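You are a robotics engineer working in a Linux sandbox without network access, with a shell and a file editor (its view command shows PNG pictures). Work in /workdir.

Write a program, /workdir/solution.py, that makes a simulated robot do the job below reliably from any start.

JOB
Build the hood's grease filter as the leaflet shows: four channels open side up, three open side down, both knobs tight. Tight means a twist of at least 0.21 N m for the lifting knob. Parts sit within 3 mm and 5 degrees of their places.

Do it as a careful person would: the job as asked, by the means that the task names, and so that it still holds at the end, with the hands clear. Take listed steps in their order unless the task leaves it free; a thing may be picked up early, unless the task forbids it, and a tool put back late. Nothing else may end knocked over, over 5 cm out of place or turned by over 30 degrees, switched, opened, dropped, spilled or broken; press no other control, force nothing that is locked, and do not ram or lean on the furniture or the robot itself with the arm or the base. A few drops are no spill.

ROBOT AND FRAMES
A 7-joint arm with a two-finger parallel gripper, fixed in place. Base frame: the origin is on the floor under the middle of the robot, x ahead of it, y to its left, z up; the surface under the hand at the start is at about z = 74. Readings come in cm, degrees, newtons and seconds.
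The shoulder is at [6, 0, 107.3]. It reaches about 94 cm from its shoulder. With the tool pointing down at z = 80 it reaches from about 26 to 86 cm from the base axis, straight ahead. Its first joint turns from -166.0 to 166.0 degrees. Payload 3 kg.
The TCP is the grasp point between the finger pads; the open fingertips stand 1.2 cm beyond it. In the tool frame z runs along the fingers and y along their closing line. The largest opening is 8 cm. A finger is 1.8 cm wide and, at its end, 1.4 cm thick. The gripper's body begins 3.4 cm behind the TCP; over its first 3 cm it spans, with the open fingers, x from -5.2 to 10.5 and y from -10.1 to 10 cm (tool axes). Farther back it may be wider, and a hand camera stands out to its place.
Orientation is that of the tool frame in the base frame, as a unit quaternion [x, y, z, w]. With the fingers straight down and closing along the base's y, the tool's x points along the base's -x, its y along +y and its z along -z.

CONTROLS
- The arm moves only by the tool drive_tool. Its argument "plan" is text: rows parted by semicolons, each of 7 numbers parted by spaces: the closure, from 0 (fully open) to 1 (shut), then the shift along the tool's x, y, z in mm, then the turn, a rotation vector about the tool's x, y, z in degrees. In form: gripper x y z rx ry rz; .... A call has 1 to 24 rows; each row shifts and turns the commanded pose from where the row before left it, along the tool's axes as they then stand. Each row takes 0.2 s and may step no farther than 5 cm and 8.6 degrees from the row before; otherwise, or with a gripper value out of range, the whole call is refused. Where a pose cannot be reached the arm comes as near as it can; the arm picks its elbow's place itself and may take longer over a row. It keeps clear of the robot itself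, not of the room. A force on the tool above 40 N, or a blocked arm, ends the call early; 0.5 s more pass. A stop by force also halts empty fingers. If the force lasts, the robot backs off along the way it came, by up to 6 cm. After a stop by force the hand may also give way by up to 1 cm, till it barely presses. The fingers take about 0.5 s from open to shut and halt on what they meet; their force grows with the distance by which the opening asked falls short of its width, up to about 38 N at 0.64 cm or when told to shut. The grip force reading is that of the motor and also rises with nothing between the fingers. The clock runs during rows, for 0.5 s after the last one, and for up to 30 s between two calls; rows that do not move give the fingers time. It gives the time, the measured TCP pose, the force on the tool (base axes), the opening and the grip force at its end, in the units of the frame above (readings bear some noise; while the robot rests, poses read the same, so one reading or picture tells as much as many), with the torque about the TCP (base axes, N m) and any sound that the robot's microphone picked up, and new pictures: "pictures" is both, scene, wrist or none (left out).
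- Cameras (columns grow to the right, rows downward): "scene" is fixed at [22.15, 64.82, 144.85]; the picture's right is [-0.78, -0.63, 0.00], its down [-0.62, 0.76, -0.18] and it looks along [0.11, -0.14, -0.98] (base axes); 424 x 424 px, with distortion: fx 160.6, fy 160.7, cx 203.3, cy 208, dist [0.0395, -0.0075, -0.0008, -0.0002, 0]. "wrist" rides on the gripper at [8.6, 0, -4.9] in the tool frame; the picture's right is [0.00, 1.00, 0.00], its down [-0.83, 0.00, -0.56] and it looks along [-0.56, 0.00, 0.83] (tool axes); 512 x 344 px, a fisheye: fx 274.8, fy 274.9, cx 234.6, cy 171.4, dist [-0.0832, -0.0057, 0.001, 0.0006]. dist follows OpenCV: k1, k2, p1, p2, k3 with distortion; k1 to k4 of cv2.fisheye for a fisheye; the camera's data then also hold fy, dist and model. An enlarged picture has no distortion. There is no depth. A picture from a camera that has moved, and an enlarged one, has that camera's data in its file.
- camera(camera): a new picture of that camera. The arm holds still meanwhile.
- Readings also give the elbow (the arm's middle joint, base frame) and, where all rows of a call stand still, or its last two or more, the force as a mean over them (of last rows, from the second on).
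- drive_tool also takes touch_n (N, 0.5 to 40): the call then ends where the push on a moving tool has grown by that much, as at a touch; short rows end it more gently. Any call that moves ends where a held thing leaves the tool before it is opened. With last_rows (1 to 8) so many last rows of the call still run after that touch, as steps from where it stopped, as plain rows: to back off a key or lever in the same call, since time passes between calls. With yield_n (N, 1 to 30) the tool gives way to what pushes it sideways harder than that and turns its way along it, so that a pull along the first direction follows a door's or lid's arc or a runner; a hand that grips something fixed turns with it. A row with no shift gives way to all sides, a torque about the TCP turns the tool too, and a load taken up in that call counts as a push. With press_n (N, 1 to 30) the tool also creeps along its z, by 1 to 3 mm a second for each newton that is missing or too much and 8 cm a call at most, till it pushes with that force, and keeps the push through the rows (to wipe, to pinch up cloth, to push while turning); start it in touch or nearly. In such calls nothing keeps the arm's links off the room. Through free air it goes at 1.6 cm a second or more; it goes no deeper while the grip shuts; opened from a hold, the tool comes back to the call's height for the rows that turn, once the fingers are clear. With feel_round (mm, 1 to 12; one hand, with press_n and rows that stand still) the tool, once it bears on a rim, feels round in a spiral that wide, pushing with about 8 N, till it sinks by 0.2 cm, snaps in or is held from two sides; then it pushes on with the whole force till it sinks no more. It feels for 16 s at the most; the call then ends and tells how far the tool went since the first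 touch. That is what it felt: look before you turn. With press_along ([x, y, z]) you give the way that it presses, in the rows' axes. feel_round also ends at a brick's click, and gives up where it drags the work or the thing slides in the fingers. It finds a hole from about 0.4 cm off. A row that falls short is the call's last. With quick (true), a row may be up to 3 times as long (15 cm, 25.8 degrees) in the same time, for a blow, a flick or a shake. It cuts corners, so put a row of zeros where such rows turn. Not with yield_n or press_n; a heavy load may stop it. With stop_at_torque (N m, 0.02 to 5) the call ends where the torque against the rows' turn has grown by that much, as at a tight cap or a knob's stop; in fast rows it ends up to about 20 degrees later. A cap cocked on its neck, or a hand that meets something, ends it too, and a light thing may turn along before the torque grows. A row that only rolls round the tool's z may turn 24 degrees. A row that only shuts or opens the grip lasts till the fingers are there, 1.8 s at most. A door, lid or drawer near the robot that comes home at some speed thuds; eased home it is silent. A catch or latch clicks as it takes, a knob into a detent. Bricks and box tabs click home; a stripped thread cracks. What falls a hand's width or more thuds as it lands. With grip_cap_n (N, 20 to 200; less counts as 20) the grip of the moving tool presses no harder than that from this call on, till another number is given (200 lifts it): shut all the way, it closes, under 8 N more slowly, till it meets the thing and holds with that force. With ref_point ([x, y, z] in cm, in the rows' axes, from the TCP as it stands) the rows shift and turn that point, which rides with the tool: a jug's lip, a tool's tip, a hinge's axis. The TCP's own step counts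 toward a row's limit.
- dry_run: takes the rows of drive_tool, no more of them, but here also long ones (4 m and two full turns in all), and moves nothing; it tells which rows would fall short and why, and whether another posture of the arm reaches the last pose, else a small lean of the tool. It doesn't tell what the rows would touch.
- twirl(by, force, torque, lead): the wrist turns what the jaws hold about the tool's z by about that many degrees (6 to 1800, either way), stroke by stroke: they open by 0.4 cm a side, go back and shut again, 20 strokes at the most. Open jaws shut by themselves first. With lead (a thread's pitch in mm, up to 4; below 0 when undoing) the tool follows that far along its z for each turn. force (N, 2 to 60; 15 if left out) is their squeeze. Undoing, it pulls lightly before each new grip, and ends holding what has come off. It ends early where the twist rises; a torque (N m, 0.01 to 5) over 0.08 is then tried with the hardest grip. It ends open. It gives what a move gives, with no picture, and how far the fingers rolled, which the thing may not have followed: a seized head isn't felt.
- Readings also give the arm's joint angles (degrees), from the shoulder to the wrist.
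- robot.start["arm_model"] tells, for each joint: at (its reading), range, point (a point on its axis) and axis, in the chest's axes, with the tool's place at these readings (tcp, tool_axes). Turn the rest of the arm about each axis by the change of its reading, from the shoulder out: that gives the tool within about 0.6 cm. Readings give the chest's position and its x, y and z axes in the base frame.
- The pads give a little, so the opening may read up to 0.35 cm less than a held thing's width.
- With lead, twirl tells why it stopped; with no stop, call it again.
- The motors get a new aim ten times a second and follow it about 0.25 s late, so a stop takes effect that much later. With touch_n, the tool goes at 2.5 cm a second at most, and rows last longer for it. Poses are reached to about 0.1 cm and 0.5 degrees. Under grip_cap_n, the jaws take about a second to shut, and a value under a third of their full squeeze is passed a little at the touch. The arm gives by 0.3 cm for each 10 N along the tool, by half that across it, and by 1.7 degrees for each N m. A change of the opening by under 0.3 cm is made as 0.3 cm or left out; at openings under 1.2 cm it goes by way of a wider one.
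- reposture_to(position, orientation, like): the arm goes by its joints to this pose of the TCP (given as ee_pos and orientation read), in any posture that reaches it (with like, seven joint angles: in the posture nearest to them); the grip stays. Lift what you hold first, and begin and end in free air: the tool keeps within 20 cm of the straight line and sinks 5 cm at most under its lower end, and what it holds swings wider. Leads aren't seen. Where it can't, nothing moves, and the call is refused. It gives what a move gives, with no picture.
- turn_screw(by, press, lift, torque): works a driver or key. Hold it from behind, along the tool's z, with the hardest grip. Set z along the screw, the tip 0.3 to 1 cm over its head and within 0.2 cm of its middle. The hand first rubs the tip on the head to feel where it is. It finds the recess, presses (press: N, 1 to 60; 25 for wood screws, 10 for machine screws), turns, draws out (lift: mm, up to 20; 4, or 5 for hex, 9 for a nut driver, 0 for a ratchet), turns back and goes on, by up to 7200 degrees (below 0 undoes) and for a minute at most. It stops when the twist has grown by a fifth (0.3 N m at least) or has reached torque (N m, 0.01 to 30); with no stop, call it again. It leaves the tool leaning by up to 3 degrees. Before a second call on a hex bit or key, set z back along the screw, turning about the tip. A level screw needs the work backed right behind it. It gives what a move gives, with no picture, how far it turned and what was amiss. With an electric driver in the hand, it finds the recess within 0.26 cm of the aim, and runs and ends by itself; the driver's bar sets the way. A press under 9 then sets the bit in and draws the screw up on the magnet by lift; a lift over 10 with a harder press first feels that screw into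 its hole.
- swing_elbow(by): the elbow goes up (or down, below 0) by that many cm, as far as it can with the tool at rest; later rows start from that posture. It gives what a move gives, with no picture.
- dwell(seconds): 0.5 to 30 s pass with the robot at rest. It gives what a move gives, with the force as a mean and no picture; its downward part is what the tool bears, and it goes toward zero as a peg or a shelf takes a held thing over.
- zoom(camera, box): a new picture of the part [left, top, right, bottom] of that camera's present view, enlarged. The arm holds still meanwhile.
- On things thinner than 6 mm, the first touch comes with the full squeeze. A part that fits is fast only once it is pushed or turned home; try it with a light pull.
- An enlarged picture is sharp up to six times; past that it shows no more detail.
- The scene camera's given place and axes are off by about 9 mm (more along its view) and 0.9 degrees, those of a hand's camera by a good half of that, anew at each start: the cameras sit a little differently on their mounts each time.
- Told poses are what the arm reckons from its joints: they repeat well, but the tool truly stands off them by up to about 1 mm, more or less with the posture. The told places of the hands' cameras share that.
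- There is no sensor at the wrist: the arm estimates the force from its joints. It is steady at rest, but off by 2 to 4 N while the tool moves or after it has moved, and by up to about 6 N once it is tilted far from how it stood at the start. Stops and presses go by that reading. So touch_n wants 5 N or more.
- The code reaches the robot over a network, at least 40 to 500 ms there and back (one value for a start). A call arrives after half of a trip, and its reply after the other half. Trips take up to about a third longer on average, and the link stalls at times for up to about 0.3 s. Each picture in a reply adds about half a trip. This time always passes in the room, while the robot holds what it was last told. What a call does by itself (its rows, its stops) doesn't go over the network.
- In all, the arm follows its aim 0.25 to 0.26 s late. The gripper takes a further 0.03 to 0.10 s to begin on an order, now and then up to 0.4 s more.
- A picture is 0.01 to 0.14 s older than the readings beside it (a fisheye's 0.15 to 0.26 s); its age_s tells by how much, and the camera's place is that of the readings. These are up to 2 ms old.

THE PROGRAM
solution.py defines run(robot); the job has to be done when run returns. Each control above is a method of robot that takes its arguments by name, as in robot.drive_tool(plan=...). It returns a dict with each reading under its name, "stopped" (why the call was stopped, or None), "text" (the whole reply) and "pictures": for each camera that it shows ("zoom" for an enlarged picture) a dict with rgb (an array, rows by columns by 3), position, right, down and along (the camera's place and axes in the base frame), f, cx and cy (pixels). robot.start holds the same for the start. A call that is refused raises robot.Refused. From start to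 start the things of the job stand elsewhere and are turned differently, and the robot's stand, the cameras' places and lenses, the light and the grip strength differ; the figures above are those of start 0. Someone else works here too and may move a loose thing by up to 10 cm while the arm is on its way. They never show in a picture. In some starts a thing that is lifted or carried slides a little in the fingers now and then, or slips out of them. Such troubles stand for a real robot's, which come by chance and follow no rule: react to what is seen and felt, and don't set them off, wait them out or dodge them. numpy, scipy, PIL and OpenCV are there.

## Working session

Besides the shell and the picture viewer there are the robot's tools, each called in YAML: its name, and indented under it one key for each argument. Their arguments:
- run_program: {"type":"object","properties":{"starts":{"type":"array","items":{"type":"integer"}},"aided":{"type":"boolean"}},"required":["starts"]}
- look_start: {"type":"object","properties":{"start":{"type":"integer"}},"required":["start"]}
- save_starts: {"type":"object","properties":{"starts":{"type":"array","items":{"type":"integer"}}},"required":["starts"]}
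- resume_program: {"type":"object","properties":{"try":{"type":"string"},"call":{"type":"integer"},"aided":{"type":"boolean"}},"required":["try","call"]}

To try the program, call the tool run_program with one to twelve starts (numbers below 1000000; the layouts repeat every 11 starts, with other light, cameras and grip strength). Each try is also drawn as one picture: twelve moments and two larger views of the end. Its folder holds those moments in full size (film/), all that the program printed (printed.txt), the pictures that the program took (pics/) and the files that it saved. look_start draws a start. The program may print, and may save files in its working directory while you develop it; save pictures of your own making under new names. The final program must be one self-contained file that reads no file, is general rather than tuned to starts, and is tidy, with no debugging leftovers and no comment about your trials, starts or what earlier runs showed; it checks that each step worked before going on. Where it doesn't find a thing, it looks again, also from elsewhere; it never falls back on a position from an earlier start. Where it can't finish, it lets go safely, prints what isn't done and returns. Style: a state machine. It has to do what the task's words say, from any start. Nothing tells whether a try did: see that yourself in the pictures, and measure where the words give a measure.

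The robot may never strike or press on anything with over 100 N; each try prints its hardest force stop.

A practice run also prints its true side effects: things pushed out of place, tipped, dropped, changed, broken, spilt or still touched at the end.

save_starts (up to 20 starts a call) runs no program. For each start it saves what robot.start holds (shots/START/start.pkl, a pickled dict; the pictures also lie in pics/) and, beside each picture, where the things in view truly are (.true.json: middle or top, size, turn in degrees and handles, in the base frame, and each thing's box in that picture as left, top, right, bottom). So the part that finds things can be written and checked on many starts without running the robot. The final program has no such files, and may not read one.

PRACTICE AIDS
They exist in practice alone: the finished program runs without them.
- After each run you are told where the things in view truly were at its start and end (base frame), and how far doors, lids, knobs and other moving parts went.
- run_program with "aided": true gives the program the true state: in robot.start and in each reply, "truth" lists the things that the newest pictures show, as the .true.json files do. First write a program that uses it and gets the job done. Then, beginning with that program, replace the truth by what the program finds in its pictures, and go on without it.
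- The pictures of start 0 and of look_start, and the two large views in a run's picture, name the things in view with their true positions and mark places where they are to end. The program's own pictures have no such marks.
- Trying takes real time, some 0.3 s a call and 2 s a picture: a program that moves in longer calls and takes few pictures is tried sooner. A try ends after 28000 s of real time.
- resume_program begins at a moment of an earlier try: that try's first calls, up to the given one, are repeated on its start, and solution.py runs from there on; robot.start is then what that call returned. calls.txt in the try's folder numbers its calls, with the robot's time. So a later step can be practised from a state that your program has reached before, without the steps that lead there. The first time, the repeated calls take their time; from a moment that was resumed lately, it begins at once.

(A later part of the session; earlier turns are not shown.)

```bash
cd /workdir && cat src/c_vision.py src/d_finding.py
```

```text
# ---------------------------------------------------------------- seeing

def finger_boxes(gap):
    return [box(-x, x, s * (gap / 2 + inner), s * (gap / 2 + outer), top, bottom) for s in (-1, 1)
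            for x, inner, outer, top, bottom in ((0.9, 0, 1.45, -0.4, 1.2), (1.1, 0, 2.1, -1.3, -0.4),
                                                 (1.3, 0, 2.7, -2.1, -1.3), (1.5, 0, 2.8, -3.4, -2.1))]


def sampled(image, pixels):
    """Values of an image at pixel positions held in an array of any shape."""
    flat = pixels.reshape(-1, 2).astype(np.float32)
    padded = np.resize(flat, (-(-max(len(flat), 1) // 1024), 1024, 2))
    values = cv2.remap(image, padded, None, cv2.INTER_LINEAR)
    return values.reshape(-1, *image.shape[2:])[:len(flat)].reshape(*pixels.shape[:-1], *image.shape[2:])


def tool_pose(reply):
    return pose_of(reply['ee_pos'], Rotation.from_quat(reply['orientation']).as_matrix())


class Eye:
    """The hand camera's pose on the tool: as told at first, then as calibrated."""

    def __init__(self, reply):
        picture = reply['pictures']['wrist']
        axes = np.c_[picture['right'], picture['down'], picture['along']]
        self.told = inverse(tool_pose(reply)) @ pose_of(picture['position'], Rotation.from_matrix(axes).as_matrix())
        self.mount = self.told


class View:
    """One picture of the hand camera."""

    def __init__(self, eye, reply):
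        picture = reply['pictures']['wrist']
        self.eye, self.gap, self.tool = eye, reply['finger_gap'], tool_pose(reply)
        self.focal, self.centre = np.array([picture['f'], picture['fy']]), np.array([picture['cx'], picture['cy']])
        self.bend = picture['dist']
        self.rgb = cv2.GaussianBlur(picture['rgb'].astype(np.float32), None, 0.7)
        self.slopes = {}
        self.clear = self.clear_pixels()

    @property
    def camera(self):
        return self.tool @ self.eye.mount

    def pixels(self, points, camera=None):
        camera = self.camera if camera is None else camera
        local = (points - camera[:3, 3]) @ camera[:3, :3]
        radius = np.hypot(local[..., 0], local[..., 1]) + 1e-9
        angle = np.minimum(np.arctan2(radius, local[..., 2]), 1.5)
        bent = angle * np.polyval([*self.bend[::-1], 1], angle * angle)
        return local[..., :2] * (bent / radius)[..., None] * self.focal + self.centre

    def cover(self, mask, points):
        """Blanks what a convex body with these points hides."""
        cv2.fillConvexPoly(mask, cv2.convexHull(self.pixels(points).astype(np.int32)), 0)

    def hide(self, thing):
        """Leaves out of account what the thing covers."""
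        mask = np.ones_like(self.clear)
        self.cover(mask, moved(thing.pose, thing.shape.cloud))
        self.clear = self.clear * cv2.erode(mask, np.ones((11, 11)))

    def clear_pixels(self):
        """1 where the picture shows the room, 0 on the hand and outside the lens's circle."""
        mask = np.zeros(self.rgb.shape[:2], np.uint8)
        cv2.circle(mask, self.centre.astype(int), int(0.97 * self.focal[0]), 1, -1)
        palm = [box(-3, 2.2, y, y + 2, -4.4, -3.4) for y in range(-10, 10, 2)]
        for low, high in finger_boxes(self.gap) + palm:
            self.cover(mask, moved(self.tool, list(itertools.product(*zip(low, high)))))
        mask[[0, -1]] = mask[:, [0, -1]] = 0
        return cv2.erode(mask, np.ones((7, 7))).astype(np.float32)

    def slope(self, colour):
        """Gradient of an image in which things of that colour are bright."""
        if colour not in self.slopes:
            red, green, blue = cv2.split(self.rgb)
            image = {'metal': blue - 0.44 * red, 'paper': blue,
                     'red': 0.6 * (red - 1.25 * green), 'black': -60 * np.log(red + 20)}[colour]
            self.slopes[colour] = cv2.merge([cv2.Sobel(image, -1, 1, 0, scale=1 / 8),
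                                             cv2.Sobel(image, -1, 0, 1, scale=1 / 8)])
        return self.slopes[colour]

    def edges(self, thing, others=()):
        """The thing's edge samples that this view can show, with their pixels, outward normals and pixels per cm."""
        shape, eye = thing.shape, self.camera[:3, 3]
        points, tangents, outward = np.split(shape.edges, 3, axis=1)
        world = moved(thing.pose, points)
        pixels = self.pixels(world)
        keep = sampled(self.clear, pixels) > 0.99
        own_eye = moved(inverse(thing.pose), eye)
        keep[keep] = ~blocked(own_eye, (points + 0.03 * outward * shape.outline)[keep], shape.boxes, shape.outline)
        for other in others:
            back = inverse(other.pose)
            keep[keep] = ~blocked(moved(back, eye), moved(back, world[keep]), other.shape.boxes)
        points, pixels = points[keep], pixels[keep]
        along = self.pixels(moved(thing.pose, points + 0.01 * tangents[keep])) - pixels
        normals = along[:, ::-1] * [1, -1] / (np.linalg.norm(along, axis=1, keepdims=True) + 1e-12)
        scale = 100 * ((self.pixels(moved(thing.pose, points + 0.01 * outward[keep])) - pixels) * normals).sum(axis=1)
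        return shape.edges[keep], pixels, normals * np.sign(scale)[:, None], np.abs(scale)

    def agreement(self, colour, pixels, normals):
        """From -1 to 1: how well the picture shows an edge with these normals at these pixels."""
        slope = sampled(self.slope(colour), pixels)
        size = np.linalg.norm(slope, axis=-1)
        cosine = -(slope * normals).sum(axis=-1) / (size + 1e-6)
        return cosine ** 3 * size / (size + 1.5) * sampled(self.clear, pixels)

    def matches(self, thing, others, reach):
        """Edge samples with the pixels, within reach (cm) across the edge, at which the picture shows them."""
        samples, pixels, normals, scale = self.edges(thing, others)
        steps = np.linspace(-1, 1, 25)
        offsets = np.clip(reach * scale, 2.5, 20)[:, None] * steps
        tries = pixels[:, None] + normals[:, None] * offsets[..., None]
        slope = sampled(self.slope(thing.shape.colour), tries)
        rise = -(slope * normals[:, None]).sum(axis=2)
        peak = (rise >= np.roll(rise, 1, 1)) & (rise > np.roll(rise, -1, 1)) & (np.abs(steps) < 1)
        peak &= (rise > np.maximum(1.5, 0.8 * np.linalg.norm(slope, axis=2))) & (sampled(self.clear, tries) > 0.99)
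        rows = np.flatnonzero(peak.any(axis=1))
        best = (peak * np.sqrt(np.abs(rise)) * np.exp(-steps ** 2)).argmax(axis=1)[rows]
        before, top, after = (rise[rows, best + k] for k in (-1, 0, 1))
        fraction = 0.5 * (before - after) / (before - 2 * top + after - 1e-9)
        found = tries[rows, best] + (tries[rows, best + 1] - tries[rows, best]) * fraction[:, None]
        return samples[rows, :3], found, normals[rows], top / (top + 3)


def evidence(thing, views, others=()):
    """The edge samples in sight, and how well (0 to 1) the pictures show each."""
    samples, values = [], []
    for view in views:
        rows, pixels, normals, scale = view.edges(thing, others)
        offsets = np.outer(np.maximum(1, 0.13 * scale), np.linspace(-1, 1, 5))
        tries = pixels[:, None] + normals[:, None] * offsets[..., None]
        samples.append(rows)
        values.append(np.maximum(view.agreement(thing.shape.colour, tries, normals[:, None]).max(axis=1), 0))
    return np.concatenate(samples), np.concatenate(values)


def support(thing, views, others=()):
    """How well (0 to 1) the views show the thing where it is thought to be; a missing side counts much."""
    samples, values = evidence(thing, views, others)
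    if len(values) < 15:
        return 0.0
    side = np.round(np.arctan2(samples[:, 7], samples[:, 6]) / (np.pi / 2)) % 4
    weakest = min((values[side == k].mean() for k in range(4) if (side == k).sum() > 5), default=0)
    return 0.7 * values.mean() + 0.3 * weakest


def slide(thing, views, others, along, across, twist, step):
    """The thing, put where on a grid of level shifts and turns its edges agree best with the views."""
    shifts = np.array(list(itertools.product(span(-along, along, step), span(-across, across, step), [0])))
    twists = span(-twist, twist, np.degrees(2.5 * step / thing.shape.size[0]))
    score = -1e-3 * np.linalg.norm(shifts, axis=1) - 1e-4 * np.abs(twists)[:, None]
    for view in views:
        samples, _, normals, _ = view.edges(thing, others)
        every = len(samples) // 160 + 1
        for row, degrees in zip(score, twists):
            world = moved(thing.pose, moved(level(0, 0, 0, degrees), samples[::every, :3]) + shifts[:, None])
            row += every * view.agreement(thing.shape.colour, view.pixels(world), normals[::every]).sum(axis=1)
    i, j = np.unravel_index(score.argmax(), score.shape)
    return Thing(thing.shape, thing.pose @ level(*shifts[j], twists[i]))


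LYING = (3, 3, 0, 0, 0, 10)


def refine(thing, views, others=(), loose=LYING, reaches=(0.6, 0.3, 0.15, 0.1), eye_loose=(0,) * 6, guides=None):
    """Fits the thing's pose, and with eye_loose also the camera's offset, to the edges in the views.

    loose holds the expected errors of the six numbers of a nudge. guides are the poses at which each view
    seems to show the thing at first.
    """
    eye, spread = views[0].eye, np.r_[loose, eye_loose].astype(float)
    free, state, first_mount = np.flatnonzero(spread), np.zeros(12), eye.mount

    def misses(x):
        pose, mount = thing.pose @ nudge(x[:6]), first_mount @ nudge(x[6:])
        return np.concatenate([((view.pixels(moved(pose, points), view.tool @ mount) - pixels) * normals).sum(axis=1)
                               for view, (points, pixels, normals, _) in zip(views, pairs)])

    for reach in reaches:
        poses, guides = guides or [thing.pose @ nudge(state[:6])] * len(views), None
        pairs = [view.matches(Thing(thing.shape, pose), others, reach) for view, pose in zip(views, poses)]
        trust = np.concatenate([pair[3] for pair in pairs])
        for leniency in (60, 20, 6, 4):
            miss = misses(state)
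            jacobian = np.array([(misses(state + 1e-3 * np.eye(12)[k]) - miss) / 1e-3 for k in free]).T
            weight = 0.3 * trust / (1 + (miss / max(0.6, leniency * reach)) ** 2)
            normal = jacobian.T @ (jacobian * weight[:, None]) + np.diag(spread[free] ** -2)
            state[free] -= np.linalg.solve(normal, jacobian.T @ (weight * miss) + state[free] / spread[free] ** 2)
        eye.mount = first_mount @ nudge(state[6:])
    return Thing(thing.shape, thing.pose @ nudge(state[:6]))

# ---------------------------------------------------------------- finding things on the table

def bar_contrasts(length, width, y=0.0):
    """Pairs of patches (x, y, length, width), the first on a bar and the second beside it."""
    pairs = [((x, y, length / 3, 0.7 * width), (x, y + s * (width / 2 + 0.75), length / 3, 0.9))
             for x in (-length / 3, 0, length / 3) for s in (-1, 1)]
    return pairs + 2 * [((s * (length / 2 - 1.0), y, 1.5, 0.7 * width), (s * (length / 2 + 1.0), y, 1.5, 0.7 * width))
                        for s in (-1, 1)]


FRAME_PATTERN = bar_contrasts(26.0, 5.4, 9.6) + bar_contrasts(26.0, 5.4, -9.6)
LEAFLET_PATTERN = ([((x, 1.5, 8, 2.4), (x, -1.2, 8, 1.5)) for x in (-16, -8, 0, 8, 16)]
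                   + [((x, 12, 12, 12), (x, -1.2, 8, 1.5)) for x in (-12, 0, 12)]
                   + [((s * 19, 1.5, 3, 2.4), (s * 24.5, 0.9, 3, 1.5)) for s in (-1, 1)])
KNOB_PATTERN = [((0, 0, 2.1, 2.1), (*(3.0 * direction(a))[:2], 1.5, 1.5)) for a in range(0, 360, 45)]


class Map:
    """The views put together as one picture from straight above."""
    CELL, SIZE, RANGE = 0.3, 500, 102

    def __init__(self, views, centre, height, hiding=()):
        self.centre = np.array([centre[0], centre[1], TABLE])
        steps = (np.arange(self.SIZE) - self.SIZE / 2) * self.CELL
        points = self.centre + np.dstack([*np.meshgrid(steps, steps), np.full((self.SIZE,) * 2, height)])
        total, weights = 1e-9 * np.array([160.0, 130.0, 92.0]), 1e-9
        for view in views:
            mask, pixels = view.clear.copy(), view.pixels(points)
            for thing in hiding:
                view.cover(mask, moved(thing.pose, thing.shape.bulk))
            weight = sampled(mask, pixels) * (50 / np.linalg.norm(points - view.camera[:3, 3], axis=2)) ** 12
            total, weights = total + sampled(view.rgb, pixels) * weight[..., None], weights + weight[..., None]
        red, green, blue = cv2.split((total / weights).astype(np.float32))
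        self.images = {'metal': blue / (red + 10), 'paper': np.maximum(blue - 0.6 * red, 0) / 200,
                       'red': 0.4 * (red - green) / (red + 20), 'black': -0.2 * np.log(red + 20)}

    def find(self, colour, pattern, angles, count):
        """The level poses at which the pattern of contrasts is met best."""
        middle, found = self.SIZE / 2, []
        for angle in angles:
            image = cv2.warpAffine(self.images[colour], cv2.getRotationMatrix2D((middle, middle), float(angle), 1),
                                   (self.SIZE,) * 2, borderMode=cv2.BORDER_REPLICATE)
            means = {size: cv2.blur(image, tuple(2 * int(s / self.CELL / 2) + 1 for s in size))
                     for size in {patch[2:] for pair in pattern for patch in pair}}
            score = 0
            for pair in pattern:
                on, off = (np.roll(means[p[2:]], (-round(p[1] / self.CELL), -round(p[0] / self.CELL)), (0, 1))
                           for p in pair)
                score = score + (on - off) / (np.abs(on - off) + 0.08) / len(pattern)
            for row, column in np.argwhere((score == cv2.dilate(score, np.ones((9, 9)))) & (score > 0.15)):
                offset = moved(level(0, 0, 0, angle), self.CELL * np.array([column - middle, row - middle, 0]))
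                if np.linalg.norm((self.centre + offset)[:2]) < self.RANGE:
                    found.append((score[row, column], level(*(self.centre + offset), angle)))
        poses = []
        for _, pose in sorted(found, key=lambda entry: -entry[0]):
            if all(np.linalg.norm((pose - other)[:3, 3]) > 3.5 for other in poses):
                poses.append(pose)
            if len(poses) == count:
                break
        return poses


def nearest(views, place, count):
    """The views that show that place from nearest by."""
    showing = [view for view in views if sampled(view.clear, view.pixels(place + span(-6, 6, 6)[:, None] * [1, 1, 0])).any()]
    return sorted(showing, key=lambda view: np.linalg.norm(view.camera[:3, 3] - place))[:count]


def judged(thing, views, others=()):
    return Thing(thing.shape, thing.pose, support(thing, views, others) - thing.shape.least)


def surest(things):
    return max(things, key=lambda thing: thing.margin)


def best_fit(guess, views, others, along, across, twist):
    """The best fit of a thing that lies flat, within those distances and that turn from the guess."""
    step = max(0.06, 1.5 * np.linalg.norm(views[0].camera[:3, 3] - guess.place) / views[0].focal[0])
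    band, guesses = np.clip(2 * step, 0.3, across), [guess]
    if twist:
        guesses = [slide(Thing(guess.shape, guess.pose @ level(0, y, 0, 0)), views, others, 0, band, twist, step)
                   for y in span(band - across, across - band, 2 * band)]
    guesses = [slide(guess, views, others, along, step if twist else across, 0, step) for guess in guesses]
    fits = [refine(guess, views, others, (3, 3, 0, 0, 0, 3 * twist), (2 * step, step, 0.1)) for guess in guesses]
    return surest(judged(fit, views, others) for fit in fits)


def lookalikes(part):
    """The part, and what it is easily mistaken for."""
    others = {TROUGH: [(CAP, 0)], CAP: [(TROUGH, 0)], RAIL: [(RAIL, 180)],
              COMB: [(TOPPLED, 0), (TOPPLED, 180)], TOPPLED: [(COMB, 0), (TOPPLED, 180)]}.get(part.shape, [])
    return [part] + [Thing(shape, part.pose @ level(0, 0, 0, turn)) for shape, turn in others]


def identify(part, views, others, along, across, twist, loyalty=0.0):
    """best_fit for the part, or for one of its lookalikes if that fits better by more than loyalty."""
    fits = [best_fit(guess, views, others, along, across, twist * (part.shape is not KNOB)) for guess in lookalikes(part)]
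    return max(fits, key=lambda fit: fit.margin + loyalty * (fit.shape is part.shape))


def in_fingers(part, view):
    """The held part as the view shows it. That it has sunk or tipped in the fingers has to show clearly."""
    if part.shape is KNOB:
        return refine(part, [view], loose=(0, 0, 0.5, 0, 0, 0), reaches=(0.4, 0.2, 0.1))
    firm, shifted = (refine(slide(Thing(part.shape, raised(part.pose, z)), [view], (), 1.2, 0, 0, 0.1), [view],
                            loose=(0.5, 0.05, sink, 0.2, tip, 0.4), reaches=(0.4, 0.2, 0.1))
                     for z, sink, tip in ((0, 0.1, 0.05), (-0.2, 0.5, 4.0)))
    return shifted if support(shifted, [view]) > support(firm, [view]) + 0.15 else firm


def seeming(frame, view):
    """The frame as one view of a badly known camera seems to show it."""
    guesses = [slide(Thing(frame.shape, raised(frame.pose, z)), [view], (), 3, 3, 4, 0.25) for z in (-1.5, 0, 1.5)]
    return surest(judged(refine(guess, [view], loose=(1,) * 6, reaches=(0.5, 0.25)), [view]) for guess in guesses)


def find_frame(views, guess):
    """The frame, roughly, turned as nearly like the guess as it can be; None if the views don't show it."""
    yaw = heading(guess.pose[:, 0])
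    for pose in Map(views, guess.place, 2.0).find('metal', FRAME_PATTERN, yaw + np.arange(-90, 90, 4), 20):
        for view in nearest(views, pose[:3, 3], 2):
            frame = seeming(Thing(guess.shape, pose), view)
            if frame.margin > 0:
                return Thing(frame.shape, level(*frame.place[:2], TABLE, heading(frame.pose[:, 0])))
    return None


def find_leaflet(views, frame):
    behind = heading(frame.place) - 90
    poses = Map(views, frame.place, 0.0).find('paper', LEAFLET_PATTERN, span(behind - 70, behind + 70, 3), 3)
    fits = [best_fit(Thing(LEAFLET, pose), views, [frame], 3, 1.5, 3) for pose in poses]
    return surest(fits) if any(fit.margin > 0 for fit in fits) else None


def overlap(first, second):
    """Share of the first thing's footprint that lies in the second's."""
    local = moved(inverse(second.pose) @ first.pose, first.shape.cloud)
    low, high = second.shape.boxes[:, 0].min(axis=0), second.shape.boxes[:, 1].max(axis=0)
    return ((local > low - 0.2) & (local < high + 0.2))[:, :2].all(axis=1).mean()


def find_parts(views, fixed):
    """The parts that lie loose on the table beside the fixed things, best seen first."""
    plan, fits, parts = Map(views, fixed[0].place, 1.3, fixed), [], []
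    for shape, pattern, count, along in ((CAP, bar_contrasts(19.1, 4.0), 16, 2.4), (RAIL, bar_contrasts(25.4, 3.6), 14, 1.2),
                                         (COMB, bar_contrasts(25.4, 1.8), 4, 6.0), (KNOB, KNOB_PATTERN, 6, 1.2)):
        for pose in plan.find(shape.colour, pattern, [0] if shape is KNOB else range(0, 180, 3), count):
            near = nearest(views, pose[:3, 3], 3)
            if near and all(overlap(Thing(shape, pose), other) < 0.5 for other in fixed):
                fits.append(identify(Thing(shape, pose), near, fixed, along, 0.9, 4))
    for part in sorted(fits, key=lambda fit: -fit.margin):
        if part.margin > 0 and all(overlap(part, other) < 0.3 for other in parts):
            parts.append(part)
    return parts


def calibrate(frame, views):
    """Fits the camera's mount and the frame together to those of the views that show it; None if they disagree."""
    seen = {view: seeming(frame, view) for view in views}
    views = [view for view in views if seen[view].margin > 0]
    if len(views) < 6:
        return None
    guides = [seen[view].pose for view in views]
    frame = refine(frame, views, reaches=(0.3, 0.3, 0.15, 0.1), eye_loose=(1,) * 6, guides=guides)
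    return frame if all(support(frame, [view]) > 0.55 for view in views) else None


# ---------------------------------------------------------------- finding a part that has fallen, however it lies

def distance_to(points, things):
    """Distance of each point from the nearest of the things, or from the table."""
    return np.min([points[:, 2] - TABLE] + [box_distance(moved(inverse(thing.pose), points), thing.shape.boxes)
                                            for thing in things], axis=0)


def bar_poses(guess, views, others, count):
    """The likeliest poses of a long part near a level guess, judged by its long edges alone."""
    stations, steps = span(-7, 7, 2), np.array([0.15, 0.3])
    cells = np.stack(np.meshgrid(np.arange(-120, 120), np.arange(-15, 45), indexing='ij'), axis=-1) * steps
    shown = []
    for x in stations:
        points = moved(guess.pose, np.c_[np.full(cells[..., 0].size, x), cells.reshape(-1, 2)])
        agreements = []
        for view in views:
            pixels = view.pixels(points)
            along = view.pixels(points + 0.01 * guess.pose[:3, 0]) - pixels
            normals = along[:, ::-1] * [1, -1] / np.linalg.norm(along, axis=1, keepdims=True)
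            agreements.append(view.agreement(guess.shape.colour, pixels, normals))
        free = distance_to(points, others) > 0.4
        shown.append({side: (free * np.maximum(side * np.array(agreements), 0).sum(axis=0))
                      .reshape(cells.shape[:2]).astype(np.float32) for side in (-1, 1)})
    found, (rows, columns) = [], np.indices((120, 24))
    for roll in range(-60, 61, 12):
        edges = [(np.sign(y), np.round(moved(nudge([0, 0, 0, roll, 0, 0]), [0, y, z])[1:] / steps).astype(int))
                 for y, z in guess.shape.lines]
        planes = [cv2.dilate(sum(np.roll(plane[side], -shift, (0, 1)) for side, shift in edges), np.ones((2, 2)))
                  for plane in shown]
        for slopes in itertools.product(span(-0.7, 0.7, 0.025), span(-0.4, 0.4, 0.05)):
            starts = np.round(np.outer(stations, slopes) / steps).astype(int) + [60, 15]
            score = sum(plane[i:i + 120, j:j + 24] for plane, (i, j) in zip(planes, starts))
            found.append((score.max(), *cells[60:, 15:][np.unravel_index(score.argmax(), score.shape)], *slopes, roll))
    poses = []
    for _, y, z, sideways, upward, roll in sorted(found, reverse=True):
        pose = (guess.pose @ level(0, y, z, heading([1, sideways]))
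                @ nudge([0, 0, 0, 0, -heading([np.hypot(1, sideways), upward]), 0]) @ nudge([0, 0, 0, roll, 0, 0]))
        corners = [(x, y, z) for x in (-7, 7) for y, z in guess.shape.lines]
        if all(np.abs(moved(pose, corners) - moved(other, corners)).max() > 0.9 for other in poses):
            poses.append(pose)
        if len(poses) == count:
            break
    return poses


def find_stray(last, views, others):
    """A part that has come down somewhere near its last known pose, or None."""
    guess = Thing(last.shape, level(*last.place[:2], TABLE, heading(last.pose[:, 0])))
    if last.shape is KNOB:
        guesses = [slide(Thing(KNOB, level(x, y, z, 0) @ guess.pose), views, others, 4, 4, 0, 0.25)
                   for x in (-4, 4) for y in (-4, 4) for z in span(0, 5.6, 0.7)]
    else:
        guesses = [slide(bar, views, others, 8, 0, 0, 0.15) for pose in bar_poses(guess, views, others, 8)
                   for bar in lookalikes(Thing(last.shape, pose))]
    fits = [refine(guess, views, others, (1, 1, 1, 20, 20, 5), (0.5, 0.3, 0.15)) for guess in guesses]
    fits = [judged(slide(fit, views, others, 1.5 * (last.shape is not KNOB), 0, 0, 0.05), views, others) for fit in fits]
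    fits = [fit for fit in fits if np.median(distance_to(moved(fit.pose, fit.shape.crest), others)) > 0.45]
    log('stray', *[f'{f.shape.name[-5:]}{f.margin:.2f}' for f in sorted(fits, key=lambda f: -f.margin)[:5]]) #D
    return surest(fits) if any(fit.margin > -0.1 for fit in fits) else None
```

```bash
cd /workdir && cat src/e_planning.py src/f_arm.py
```

```text
# ---------------------------------------------------------------- where the arm can go

FLIP = nudge([0, 0, 0, 180, 0, 0])
SHOULDER = np.array([6.0, 0.0, 107.3])
UPPER_ARM, FOREARM, WRIST_OFFSET, HAND_LENGTH = 32.66, 39.28, 8.8, 20.7
PALM = [box(-2.1, 2.1, -9.8, 9.8, -6, -3.4), box(-2.1, 2.1, -10.4, 10.4, -6, -4.0), box(-5.5, 0, -1.8, 1.8, -6, -4.4),
        box(-3.5, 3.5, -10.6, 10.6, -12, -5.1), box(3.5, 10.9, -2.6, 2.6, -10, -4.8), box(-7, 7, -7, 7, -28, -7)]
CRUISE = TABLE + 10.0
STROKE = 130


def upright(x, y, z, yaw):
    return level(x, y, z, yaw) @ FLIP


def cruising(tool):
    """The pose, brought up to the height at which the hand travels."""
    return raised(tool, max(0, CRUISE - tool[2, 3]))


def azimuth(place):
    return heading(place[:2] - SHOULDER[:2])


def radius(place):
    return np.linalg.norm(place[:2] - SHOULDER[:2])


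def stance(tool):
    """x, y, z, the wrist's twist from the arm's plane (45 to 405 degrees), and the lean about the tool's x and y."""
    axis = np.cross(-UP, tool[:3, 2])
    lean = axis * np.degrees(np.arccos(np.clip(-tool[2, 2], -1, 1))) / (np.linalg.norm(axis) + 1e-12)
    straight = turned(-lean) @ tool[:3, :3]
    twist = (heading(straight[:, 0]) - azimuth(tool[:3, 3]) - 45) % 360 + 45
    return np.r_[tool[:3, 3], twist, (lean @ straight)[:2]]


def tool_at(numbers):
    return upright(*numbers[:3], numbers[3] + azimuth(numbers[:2])) @ nudge([0, 0, 0, *numbers[4:], 0])


def wrist_of(tool):
    """The top of the hand and the wrist's centre, with the elbow up."""
    top = moved(tool, [0, 0, -HAND_LENGTH])
    inward = SHOULDER - top - tool[:3, 2] * ((SHOULDER - top) @ tool[:3, 2])
    return top, top + WRIST_OFFSET * inward / np.linalg.norm(inward)


def spare_reach(tool):
    """By how much (cm) the pose lies within the arm's reach and its wrist's turn."""
    twist = stance(tool)[3]
    return min(UPPER_ARM + FOREARM - 0.7 - np.linalg.norm(wrist_of(tool)[1] - SHOULDER),
               radius(tool[:3, 3]) - 28, (twist - 82) / 5, (368 - twist) / 5)


class Room:
    """The things that the hand, what it holds and the forearm have to clear from above."""

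    def __init__(self, things):
        self.points = np.vstack([np.empty((0, 3))] + [moved(thing.pose, thing.shape.tops) for thing in things])
        self.berths = np.array([thing.shape.berth for thing in things for _ in thing.shape.tops])
        self.tall = self.points[self.points[:, 2] > TABLE + 9]

    def clearance(self, tool, gap, held=None):
        """Least room (cm, 3 at most) beyond the things' berths. held is a thing posed in the tool's frame."""
        boxes = np.array(finger_boxes(gap) + PALM)
        lowest = moved(tool, [0, 0, 0])[2] + np.minimum(*(boxes * tool[2, :3]).swapaxes(0, 1)).sum(axis=1).min()
        if lowest < TABLE + 0.1:
            return lowest - TABLE - 0.1
        near = (self.points[:, 2] > lowest - 5) & (np.abs(self.points - tool[:3, 3])[:, :2].max(axis=1) < 28)
        points, berths = moved(inverse(tool), self.points[near]), self.berths[near]
        boxes[:, 0, 2] = -30
        room = (box_distance(points, boxes) - berths).min(initial=3)
        if held:
            room = min(room, self.gap_to(Thing(held.shape, tool @ held.pose)))
        top, wrist = wrist_of(tool)
        way = SHOULDER + 30 * UP - wrist
        links = np.array([(top + wrist) / 2, wrist, *(wrist + way * k / np.linalg.norm(way) for k in (6, 12, 18))])
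        return (np.linalg.norm(self.tall[:, None] - links, axis=2) - 10).min(initial=room)

    def gap_to(self, part):
        """Least room beside and under a part."""
        x, y, _ = part.shape.size / 2
        return (box_distance(moved(inverse(part.pose), self.points), box(-x, x, -y, y, 0, 30)[None]) - self.berths).min()

    def ease(self, tool, gap):
        """Least of the spare reach and the clearance."""
        reach = spare_reach(tool)
        return min(reach, self.clearance(tool, gap)) if reach > 0 else reach

    def route(self, start, goal, gap, held=None):
        """Tool poses from start to goal, round the leaflet if need be; None if there is no clear way."""
        ends = stance(start), stance(goal)
        need = min(1.5, *(self.clearance(tool, gap, held) - 0.15 for tool in (start, goal)))
        for pulls in sorted(itertools.product((0, 7, 14, 24, 36), repeat=2), key=sum):
            for veer in (0, 40, -40) if any(pulls) else (0,):
                vias = [end - np.r_[pull * direction(azimuth(end) + s * veer), 0, 0, 0]
                        for end, pull, s in zip(ends, pulls, (1, -1))]
                for via in vias:
                    via[2] = max(via[2], min(CRUISE, max(ends[0][2], ends[1][2])))
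                poses = [tool_at(numbers) for numbers in waypoints([ends[0], *vias, ends[1]])]
                if all(wrist_reaches(tool) and self.clearance(tool, gap, held) >= need for tool in poses):
                    return poses
        return None


def wrist_reaches(tool):
    return np.linalg.norm(wrist_of(tool)[1] - SHOULDER) < UPPER_ARM + FOREARM - 0.4


def waypoints(stances):
    """Stances a short step apart along the given ones, kept away from the robot's base."""
    nearest_allowed = min(33, radius(stances[0]), radius(stances[-1]))
    for first, second in itertools.pairwise(stances):
        change = second - first
        count = max(np.linalg.norm(change[:3]) / 3.5, np.abs(change[3:]).max() / 7)
        for share in span(0, 1, 1 / max(count, 1e-9))[1:] if count > 1e-6 else ():
            numbers = first + share * change
            numbers[:3] += max(0, nearest_allowed - radius(numbers)) * direction(azimuth(numbers))
            yield numbers


# ---------------------------------------------------------------- how each part is taken and where it goes

@dataclass(frozen=True)
class Handling:
    """How the fingers deal with a part."""
    width: float  # what the opening reads while they hold it
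    gap: float  # the opening with which they come and go
    height: float  # of the TCP over the part's underside
    across: tuple  # places of the TCP across the part
    mark: float  # the feature along the part that the camera has to see; 0 for none
    entry: float  # height over the table from which it is let into its seat
    sights: tuple  # shifts of the tool (x, y) from over the seat, where the camera sees the frame beside the part
    spots: tuple  # places (along, height) on which a fingertip can press to draw it over the table


HANDLING = {
    TROUGH: Handling(0.18, 1.25, 1.6, (-1.94, 1.94), 9.55, 4.7, ((5, 0),), ((0, 0.12), (-6, 0.12), (6, 0.12))),
    CAP: Handling(3.96, 4.8, 1.6, (0,), 9.55, 4.7, ((5, 0),), ((0, 1.6), (-6, 1.6), (6, 1.6))),
    COMB: Handling(1.3, 2.3, 1.4, (0,), 0, 4.7, ((9, 2), (9, -2)),
                   ((0, 0.5), (-6, 0.5), (6, 0.5), (-11, 1.62), (11, 1.62))),
    RAIL: Handling(3.57, 4.4, 1.35, (0,), 9.6, 7.0, ((5, 4.5), (5, -4.5)), ((0, 0.9), (-5, 0.9), (5, 0.9))),
    KNOB: Handling(2.89, 3.9, 1.7, (0,), 0, 7.0, ((0, 3), (0, -3)), ((0, 1.8),))}

STEPS = [[Thing(TROUGH, level(x, 0, 0.3, 90)) for x in (-9, 9, -3, 3)],
         [Thing(COMB, level(0, y, 1.9, 0)) for y in (-6, 6)],
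         [Thing(CAP, level(x, 0, 2.4, 90)) for x in (0, -6, 6)],
         [Thing(RAIL, level(0, y, 4.1, yaw)) for y, yaw in ((-10.1, 180), (10.1, 0))],
         [Thing(KNOB, level(0, y, 5.0, 0)) for y in (-10.8, 10.8)]]


def alike(shape):
    """The turns about its upright that leave the part as it is."""
    return {RAIL: (0,), KNOB: range(0, 360, 30)}.get(shape, (0, 180))


def grips(shape, eye):
    """The tool's poses in a part's frame, best first: near its middle, with its mark under the camera."""
    how = HANDLING[shape]
    places = how.mark - eye.mount[0, 3] + np.array([1.0, 0.4, 1.6]) if how.mark else [-3.0 * (shape is COMB)]
    return [level(0, 0, 0, yaw) @ upright(along, across, how.height, 0)
            for along in places for across in how.across for yaw in ((0, 180) if shape is RAIL else (0,))]


def presses(part, room):
    """The best poses of the shut fingers on the part; they lean for more reach, or to keep off a neighbour."""
    corners = np.array(list(itertools.product((-0.9, 0.9), (-1.45, 1.45), [1.2])))
    own, options = Room([part]), []
    leans = [(0, 0), *itertools.product((8, 16, 24, 32, 40, 48), (0, 50, -50))]
    for (lean, side), (along, height), twist in itertools.product(leans, HANDLING[part.shape].spots, range(90, 361, 15)):
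        spot = moved(part.pose, [along, 0, height])
        tool = nudge([0, 0, 0, *lean * direction(azimuth(spot) - 90 + side)]) @ upright(0, 0, 0, twist + azimuth(spot))
        tips = moved(tool, corners)
        tool[:3, 3] = spot - tips[tips[:, 2] < tips[:, 2].min() + 0.1].mean(axis=0)
        if (spare_reach(cruising(tool)) > 0 and spare_reach(tool) > 0.5 and own.clearance(raised(tool, 0.3), 0) > 0
                and (ease := room.ease(tool, 0)) > 0.2):
            options.append(((lean + abs(along)) / 10 + (abs(side) + abs(twist - 200)) / 200 - min(ease, 2), tool))
    return [tool for _, tool in sorted(options, key=lambda option: option[0])[:20]]


@dataclass
class Plan:
    """A part, turned by spin, the grip on it, and its seat, turned by turn; no seat if it is only put down."""
    part: Thing
    spin: float
    grip: np.ndarray
    seat: Thing = None
    turn: float = 0


class Bench:
    """What is known of the things on the table, and the plans that follow from it."""

    def __init__(self, eye):
        self.eye, self.frame, self.leaflet, self.outline = eye, None, None, None
        self.loose, self.filled, self.blanks = [], [], []

    def fill(self, seat):
        self.filled.append(seat)
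        self.frame = Thing(assembled(self.filled), self.frame.pose)

    def things(self, but=None):
        return [thing for thing in (self.frame, self.leaflet, *self.loose) if thing and thing is not but]

    def trust(self, part):
        """The part's margin, less something for each time that a close look found nothing at its place."""
        return part.margin - 0.15 * sum(np.linalg.norm(part.place - blank) < 2.5 for blank in self.blanks)

    def wanted(self, shape):
        """The surest loose parts of that shape, as many as there are empty seats for them."""
        count = sum(seat.shape is shape and seat not in self.filled for step in STEPS for seat in step)
        parts = [part for part in self.loose if part.shape is shape and self.trust(part) > 0]
        return sorted(parts, key=self.trust, reverse=True)[:count]

    def open_seats(self):
        """The empty seats of the leaflet's first unfinished step."""
        return next((seats for step in STEPS if (seats := [seat for seat in step if seat not in self.filled])), [])

    def widen(self):
        """Notes that the table reaches at least as far as the things that stand on it."""
        parts = [part for shape in HANDLING for part in self.wanted(shape)]
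        points = [moved(thing.pose, thing.shape.cloud)[:, :2] for thing in (self.frame, self.leaflet, *parts)]
        self.outline = cv2.convexHull(np.vstack(points + ([] if self.outline is None else [self.outline])
                                                ).astype(np.float32))[:, 0]

    def on_table(self, part):
        ends = moved(part.pose, np.outer([-0.3, 0.3], [part.shape.size[0], 0, 0]))
        return all(cv2.pointPolygonTest(self.outline, tuple(end[:2]), True) > -1 for end in ends)

    def seatings(self):
        """For each grip on the part that is due: (cost, grip, seat, turn) of its best way into a seat, if any."""
        seats, room, options = self.open_seats(), Room([Thing(FRAME, self.frame.pose), self.leaflet]), []
        for grip in grips(seats[0].shape, self.eye):
            ways = []
            for (rank, seat), turn in itertools.product(enumerate(seats), alike(seats[0].shape)):
                tool = self.frame.pose @ seat.pose @ level(0, 0, 0, turn) @ grip
                if (ease := room.ease(tool, HANDLING[seat.shape].gap)) > 0:
                    ways.append((rank + abs(stance(tool)[3] - 220) / 200 - min(ease, 0.5), grip, seat, turn))
            options += [min(ways, key=lambda way: way[0])] if ways else []
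        return options

    def plans(self, part, room, seatings, least=0.0):
        """(cost, plan) for each way of taking the part as it lies with at least that much room to spare."""
        for (rank, (cost, grip, seat, turn)), spin in itertools.product(enumerate(seatings), alike(part.shape)):
            tool = part.pose @ level(0, 0, 0, spin) @ grip
            if (ease := room.ease(tool, HANDLING[part.shape].gap)) > least:
                cost += rank / 50 + abs(stance(tool)[3] - 220) / 200 - 4 * min(ease, 0.6)
                yield cost, Plan(part, spin, grip, seat, turn)

    def due_parts(self):
        return self.wanted(self.open_seats()[0].shape)

    def best_plan(self):
        """The best way to seat one of the parts that are due, else to lift one so as to lay it down better."""
        parts = self.due_parts()
        for seatings in (self.seatings(), [(0, grip, None, 0) for grip in grips(parts[0].shape, self.eye)]):
            options = [option for part in parts for option in self.plans(part, Room(self.things(part)), seatings)]
            if options:
                return min(options, key=lambda option: option[0])[1]
        return None

    def slides(self, part, room):
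        """The free ways of the part over the table, shortest first, each as a list of shifts."""
        least = min(0.2, room.gap_to(part) - 0.05)
        ways, seen = [[(0, 0)]], {(0, 0)}
        for way in ways:
            for dx, dy in ((1, 0), (0, 1), (-1, 0), (0, -1), (1, 1), (-1, 1), (-1, -1), (1, -1)):
                cell = (way[-1][0] + dx, way[-1][1] + dy)
                if cell not in seen and len(way) < 14:
                    seen.add(cell)
                    shifts = [level(1.7 * x, 1.7 * y, 0, 0) for x, y in way[1:] + [cell]]
                    after = Thing(part.shape, shifts[-1] @ part.pose)
                    if self.on_table(after) and room.gap_to(after) > least:
                        ways.append(way + [cell])
                        yield shifts

    def best_draw(self, part):
        """A pose in which to press on the part and the shifts that bring it to where it can be taken, or None."""
        room = Room(self.things(part))
        tools, seatings = presses(part, room), self.seatings()
        for obstacles in (room, Room([self.frame, self.leaflet])) if tools else ():
            for shifts in self.slides(part, obstacles):
                if any(self.plans(Thing(part.shape, shifts[-1] @ part.pose), obstacles, seatings, 0.9)):
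                    for tool in tools:
                        if all(obstacles.ease(shift @ tool, 0) > 0.1 for shift in shifts[::-1]):
                            return tool, shifts
        return None

    def stroke_start(self, place):
        """The pose of the tool, at that place, from which the wrist has most room for a stroke."""
        room = Room([self.leaflet, *self.loose])

        def worth(start):
            tools = [tool_at(np.r_[place, twist, 0, 0]) for twist in span(start - STROKE, start, 13)]
            return min(1.0, *(room.ease(tool, 4.5) for tool in tools)) - abs(start - 290) / 500

        return tool_at(np.r_[place, max(range(220, 361, 10), key=worth), 0, 0])

    def parking(self, held, near):
        """The nearest free place on the table for the held part from which it can be taken well, or None."""
        room, seatings, gap = Room(self.things()), self.seatings(), HANDLING[held.shape].gap
        grid = itertools.product(*(span(low, high, 3) for low, high in zip(self.outline.min(0), self.outline.max(0))))
        for x, y in sorted(grid, key=lambda place: np.linalg.norm(place - near[:2])):
            for yaw in range(0, 360, 30):
                part = Thing(held.shape, level(x, y, TABLE, yaw))
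                if not self.on_table(part) or np.abs(moved(inverse(self.frame.pose), part.place)[:2]).max() < 13:
                    continue
                if (room.gap_to(part) > 1.5 and room.ease(part.pose @ inverse(held.pose), gap) > 0.8
                        and any(self.plans(part, room, seatings, 0.8))):
                    return part
        return None

# ---------------------------------------------------------------- driving the arm

TORQUE = 0.3


class Arm:
    """Moves the tool through poses given in the base frame, and keeps track of what the motors aim at."""

    def __init__(self, robot):
        self.robot, self.eye, self.opening = robot, Eye(robot.start), 8.0
        self.note(robot.start)
        self.aim = self.tool

    def note(self, reply):
        self.reply, self.tool, self.gap = reply, tool_pose(reply), reply['finger_gap']
        return reply

    def drive(self, rows, opening=None, look=False, **options):
        """Runs rows of shifts (mm) and turns along the tool's axes; returns False if they were stopped."""
        self.opening = self.opening if opening is None else opening
        for first in range(0, len(rows), 24):
            if look and first + 24 >= len(rows):
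                options['pictures'] = 'wrist'
            plan = '; '.join(' '.join(f'{value:.3f}' for value in (1 - self.opening / 8, *row))
                             for row in rows[first:first + 24])
            if self.note(self.robot.drive_tool(plan=plan, **options))['stopped']:
                self.aim = self.tool
                return False
        return True

    def arrive(self, pose):
        """Takes the pose for the motors' aim, unless the tool has fallen short of it."""
        shift, turn = self.miss(pose)
        self.aim = self.tool if np.linalg.norm(shift) > 0.3 or np.linalg.norm(turn) > 1.5 else pose

    def follow(self, poses, opening=None, step=4.5, rest=3, **options):
        """Drives through the poses; returns False if the move was stopped."""
        rows, last = [], self.aim
        for pose in poses:
            shift, turn = pose[:3, 3] - last[:3, 3], turn_of(inverse(last) @ pose)
            count = int(max(1, np.ceil(np.linalg.norm(shift) / step), np.ceil(np.linalg.norm(turn) / 8)))
            rows += [[*(10 * shift / count @ last[:3, :3] @ turned(turn * k / count)), *(turn / count)]
                     for k in range(count)]
            last = pose
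        if done := self.drive(rows + [[0] * 6] * rest, opening, **options):
            self.arrive(last)
        return done

    def roll(self, by, step=23, **options):
        """Turns the tool about its own axis; returns False if the turn was stopped."""
        goal, count = self.aim @ level(0, 0, 0, by), int(abs(by) / step) + 1
        if done := self.drive([[0, 0, 0, 0, 0, by / count]] * count, **options):
            self.arrive(goal)
        return done

    def go(self, pose, **options):
        """Drives straight to the pose, and corrects the reckoned aim a little by where the tool arrives."""
        arrived = self.follow([pose], **options)
        self.aim = self.beside(self.aim, 0.3, *self.miss(self.aim))
        return arrived

    def miss(self, pose):
        return self.tool[:3, 3] - pose[:3, 3], turn_of(self.tool @ inverse(pose))

    @staticmethod
    def beside(pose, share, shift, turn):
        return pose_of(pose[:3, 3] + share * shift, turned(share * turn) @ pose[:3, :3])

    def settle(self, pose, within, length=0):
        """Works the tool onto the pose, in small steps, until a part of that length would lie right at both ends."""
        self.go(pose)
        for _ in range(8):
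            ends = [[-length / 2, 0, 0], [length / 2, 0, 0]]
            if np.linalg.norm((moved(self.tool, ends) - moved(pose, ends))[:, :2], axis=1).max() < within:
                break
            self.follow([self.beside(self.aim, -0.6, *self.miss(pose))], rest=2)
        self.aim = pose

    def lower(self, by, step=0.4, look=False):
        """Goes straight down until the tool touches something; returns whether it did."""
        start = self.aim
        touched = not self.go(raised(start, -by), touch_n=7, step=step, look=look)
        if touched and np.linalg.norm(self.miss(start)[0][:2]) < 0.3:
            self.aim = raised(start, self.tool[2, 3] - start[2, 3])
        return touched

    def feel(self):
        """Feels round, bearing lightly on a rim, until what the fingers hold sinks in."""
        self.follow([], press_n=8, feel_round=3)
        self.aim = self.tool

    def grip(self, opening):
        self.follow([], opening=opening, rest=4)

    def twirl(self, by):
        """Screws on what stands between the fingers; returns why that ended early, or an empty text."""
        reply = self.note(self.robot.twirl(by=by, lead=1, force=15, torque=TORQUE))
        self.aim, self.opening = self.tool, self.gap
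        log('twirl', reply['fingers rolled'], reply['strokes'], reply['stopped'], reply['moment'], self.tool[:3, 3], reply['time_s']) #D
        return reply['stopped'] or ''

    def look(self):
        if 'wrist' not in self.reply['pictures']:
            self.follow([], rest=1, look=True)
        return View(self.eye, self.reply)

    def tidy_elbow(self):
        """Brings the elbow back up if it has drifted to one side."""
        sideways = (np.array(self.reply['elbow']) - SHOULDER) @ direction(azimuth(self.tool[:3, 3]) + 90)
        if abs(sideways) > 7:
            self.note(self.robot.swing_elbow(by=15))
            self.aim = self.tool
```

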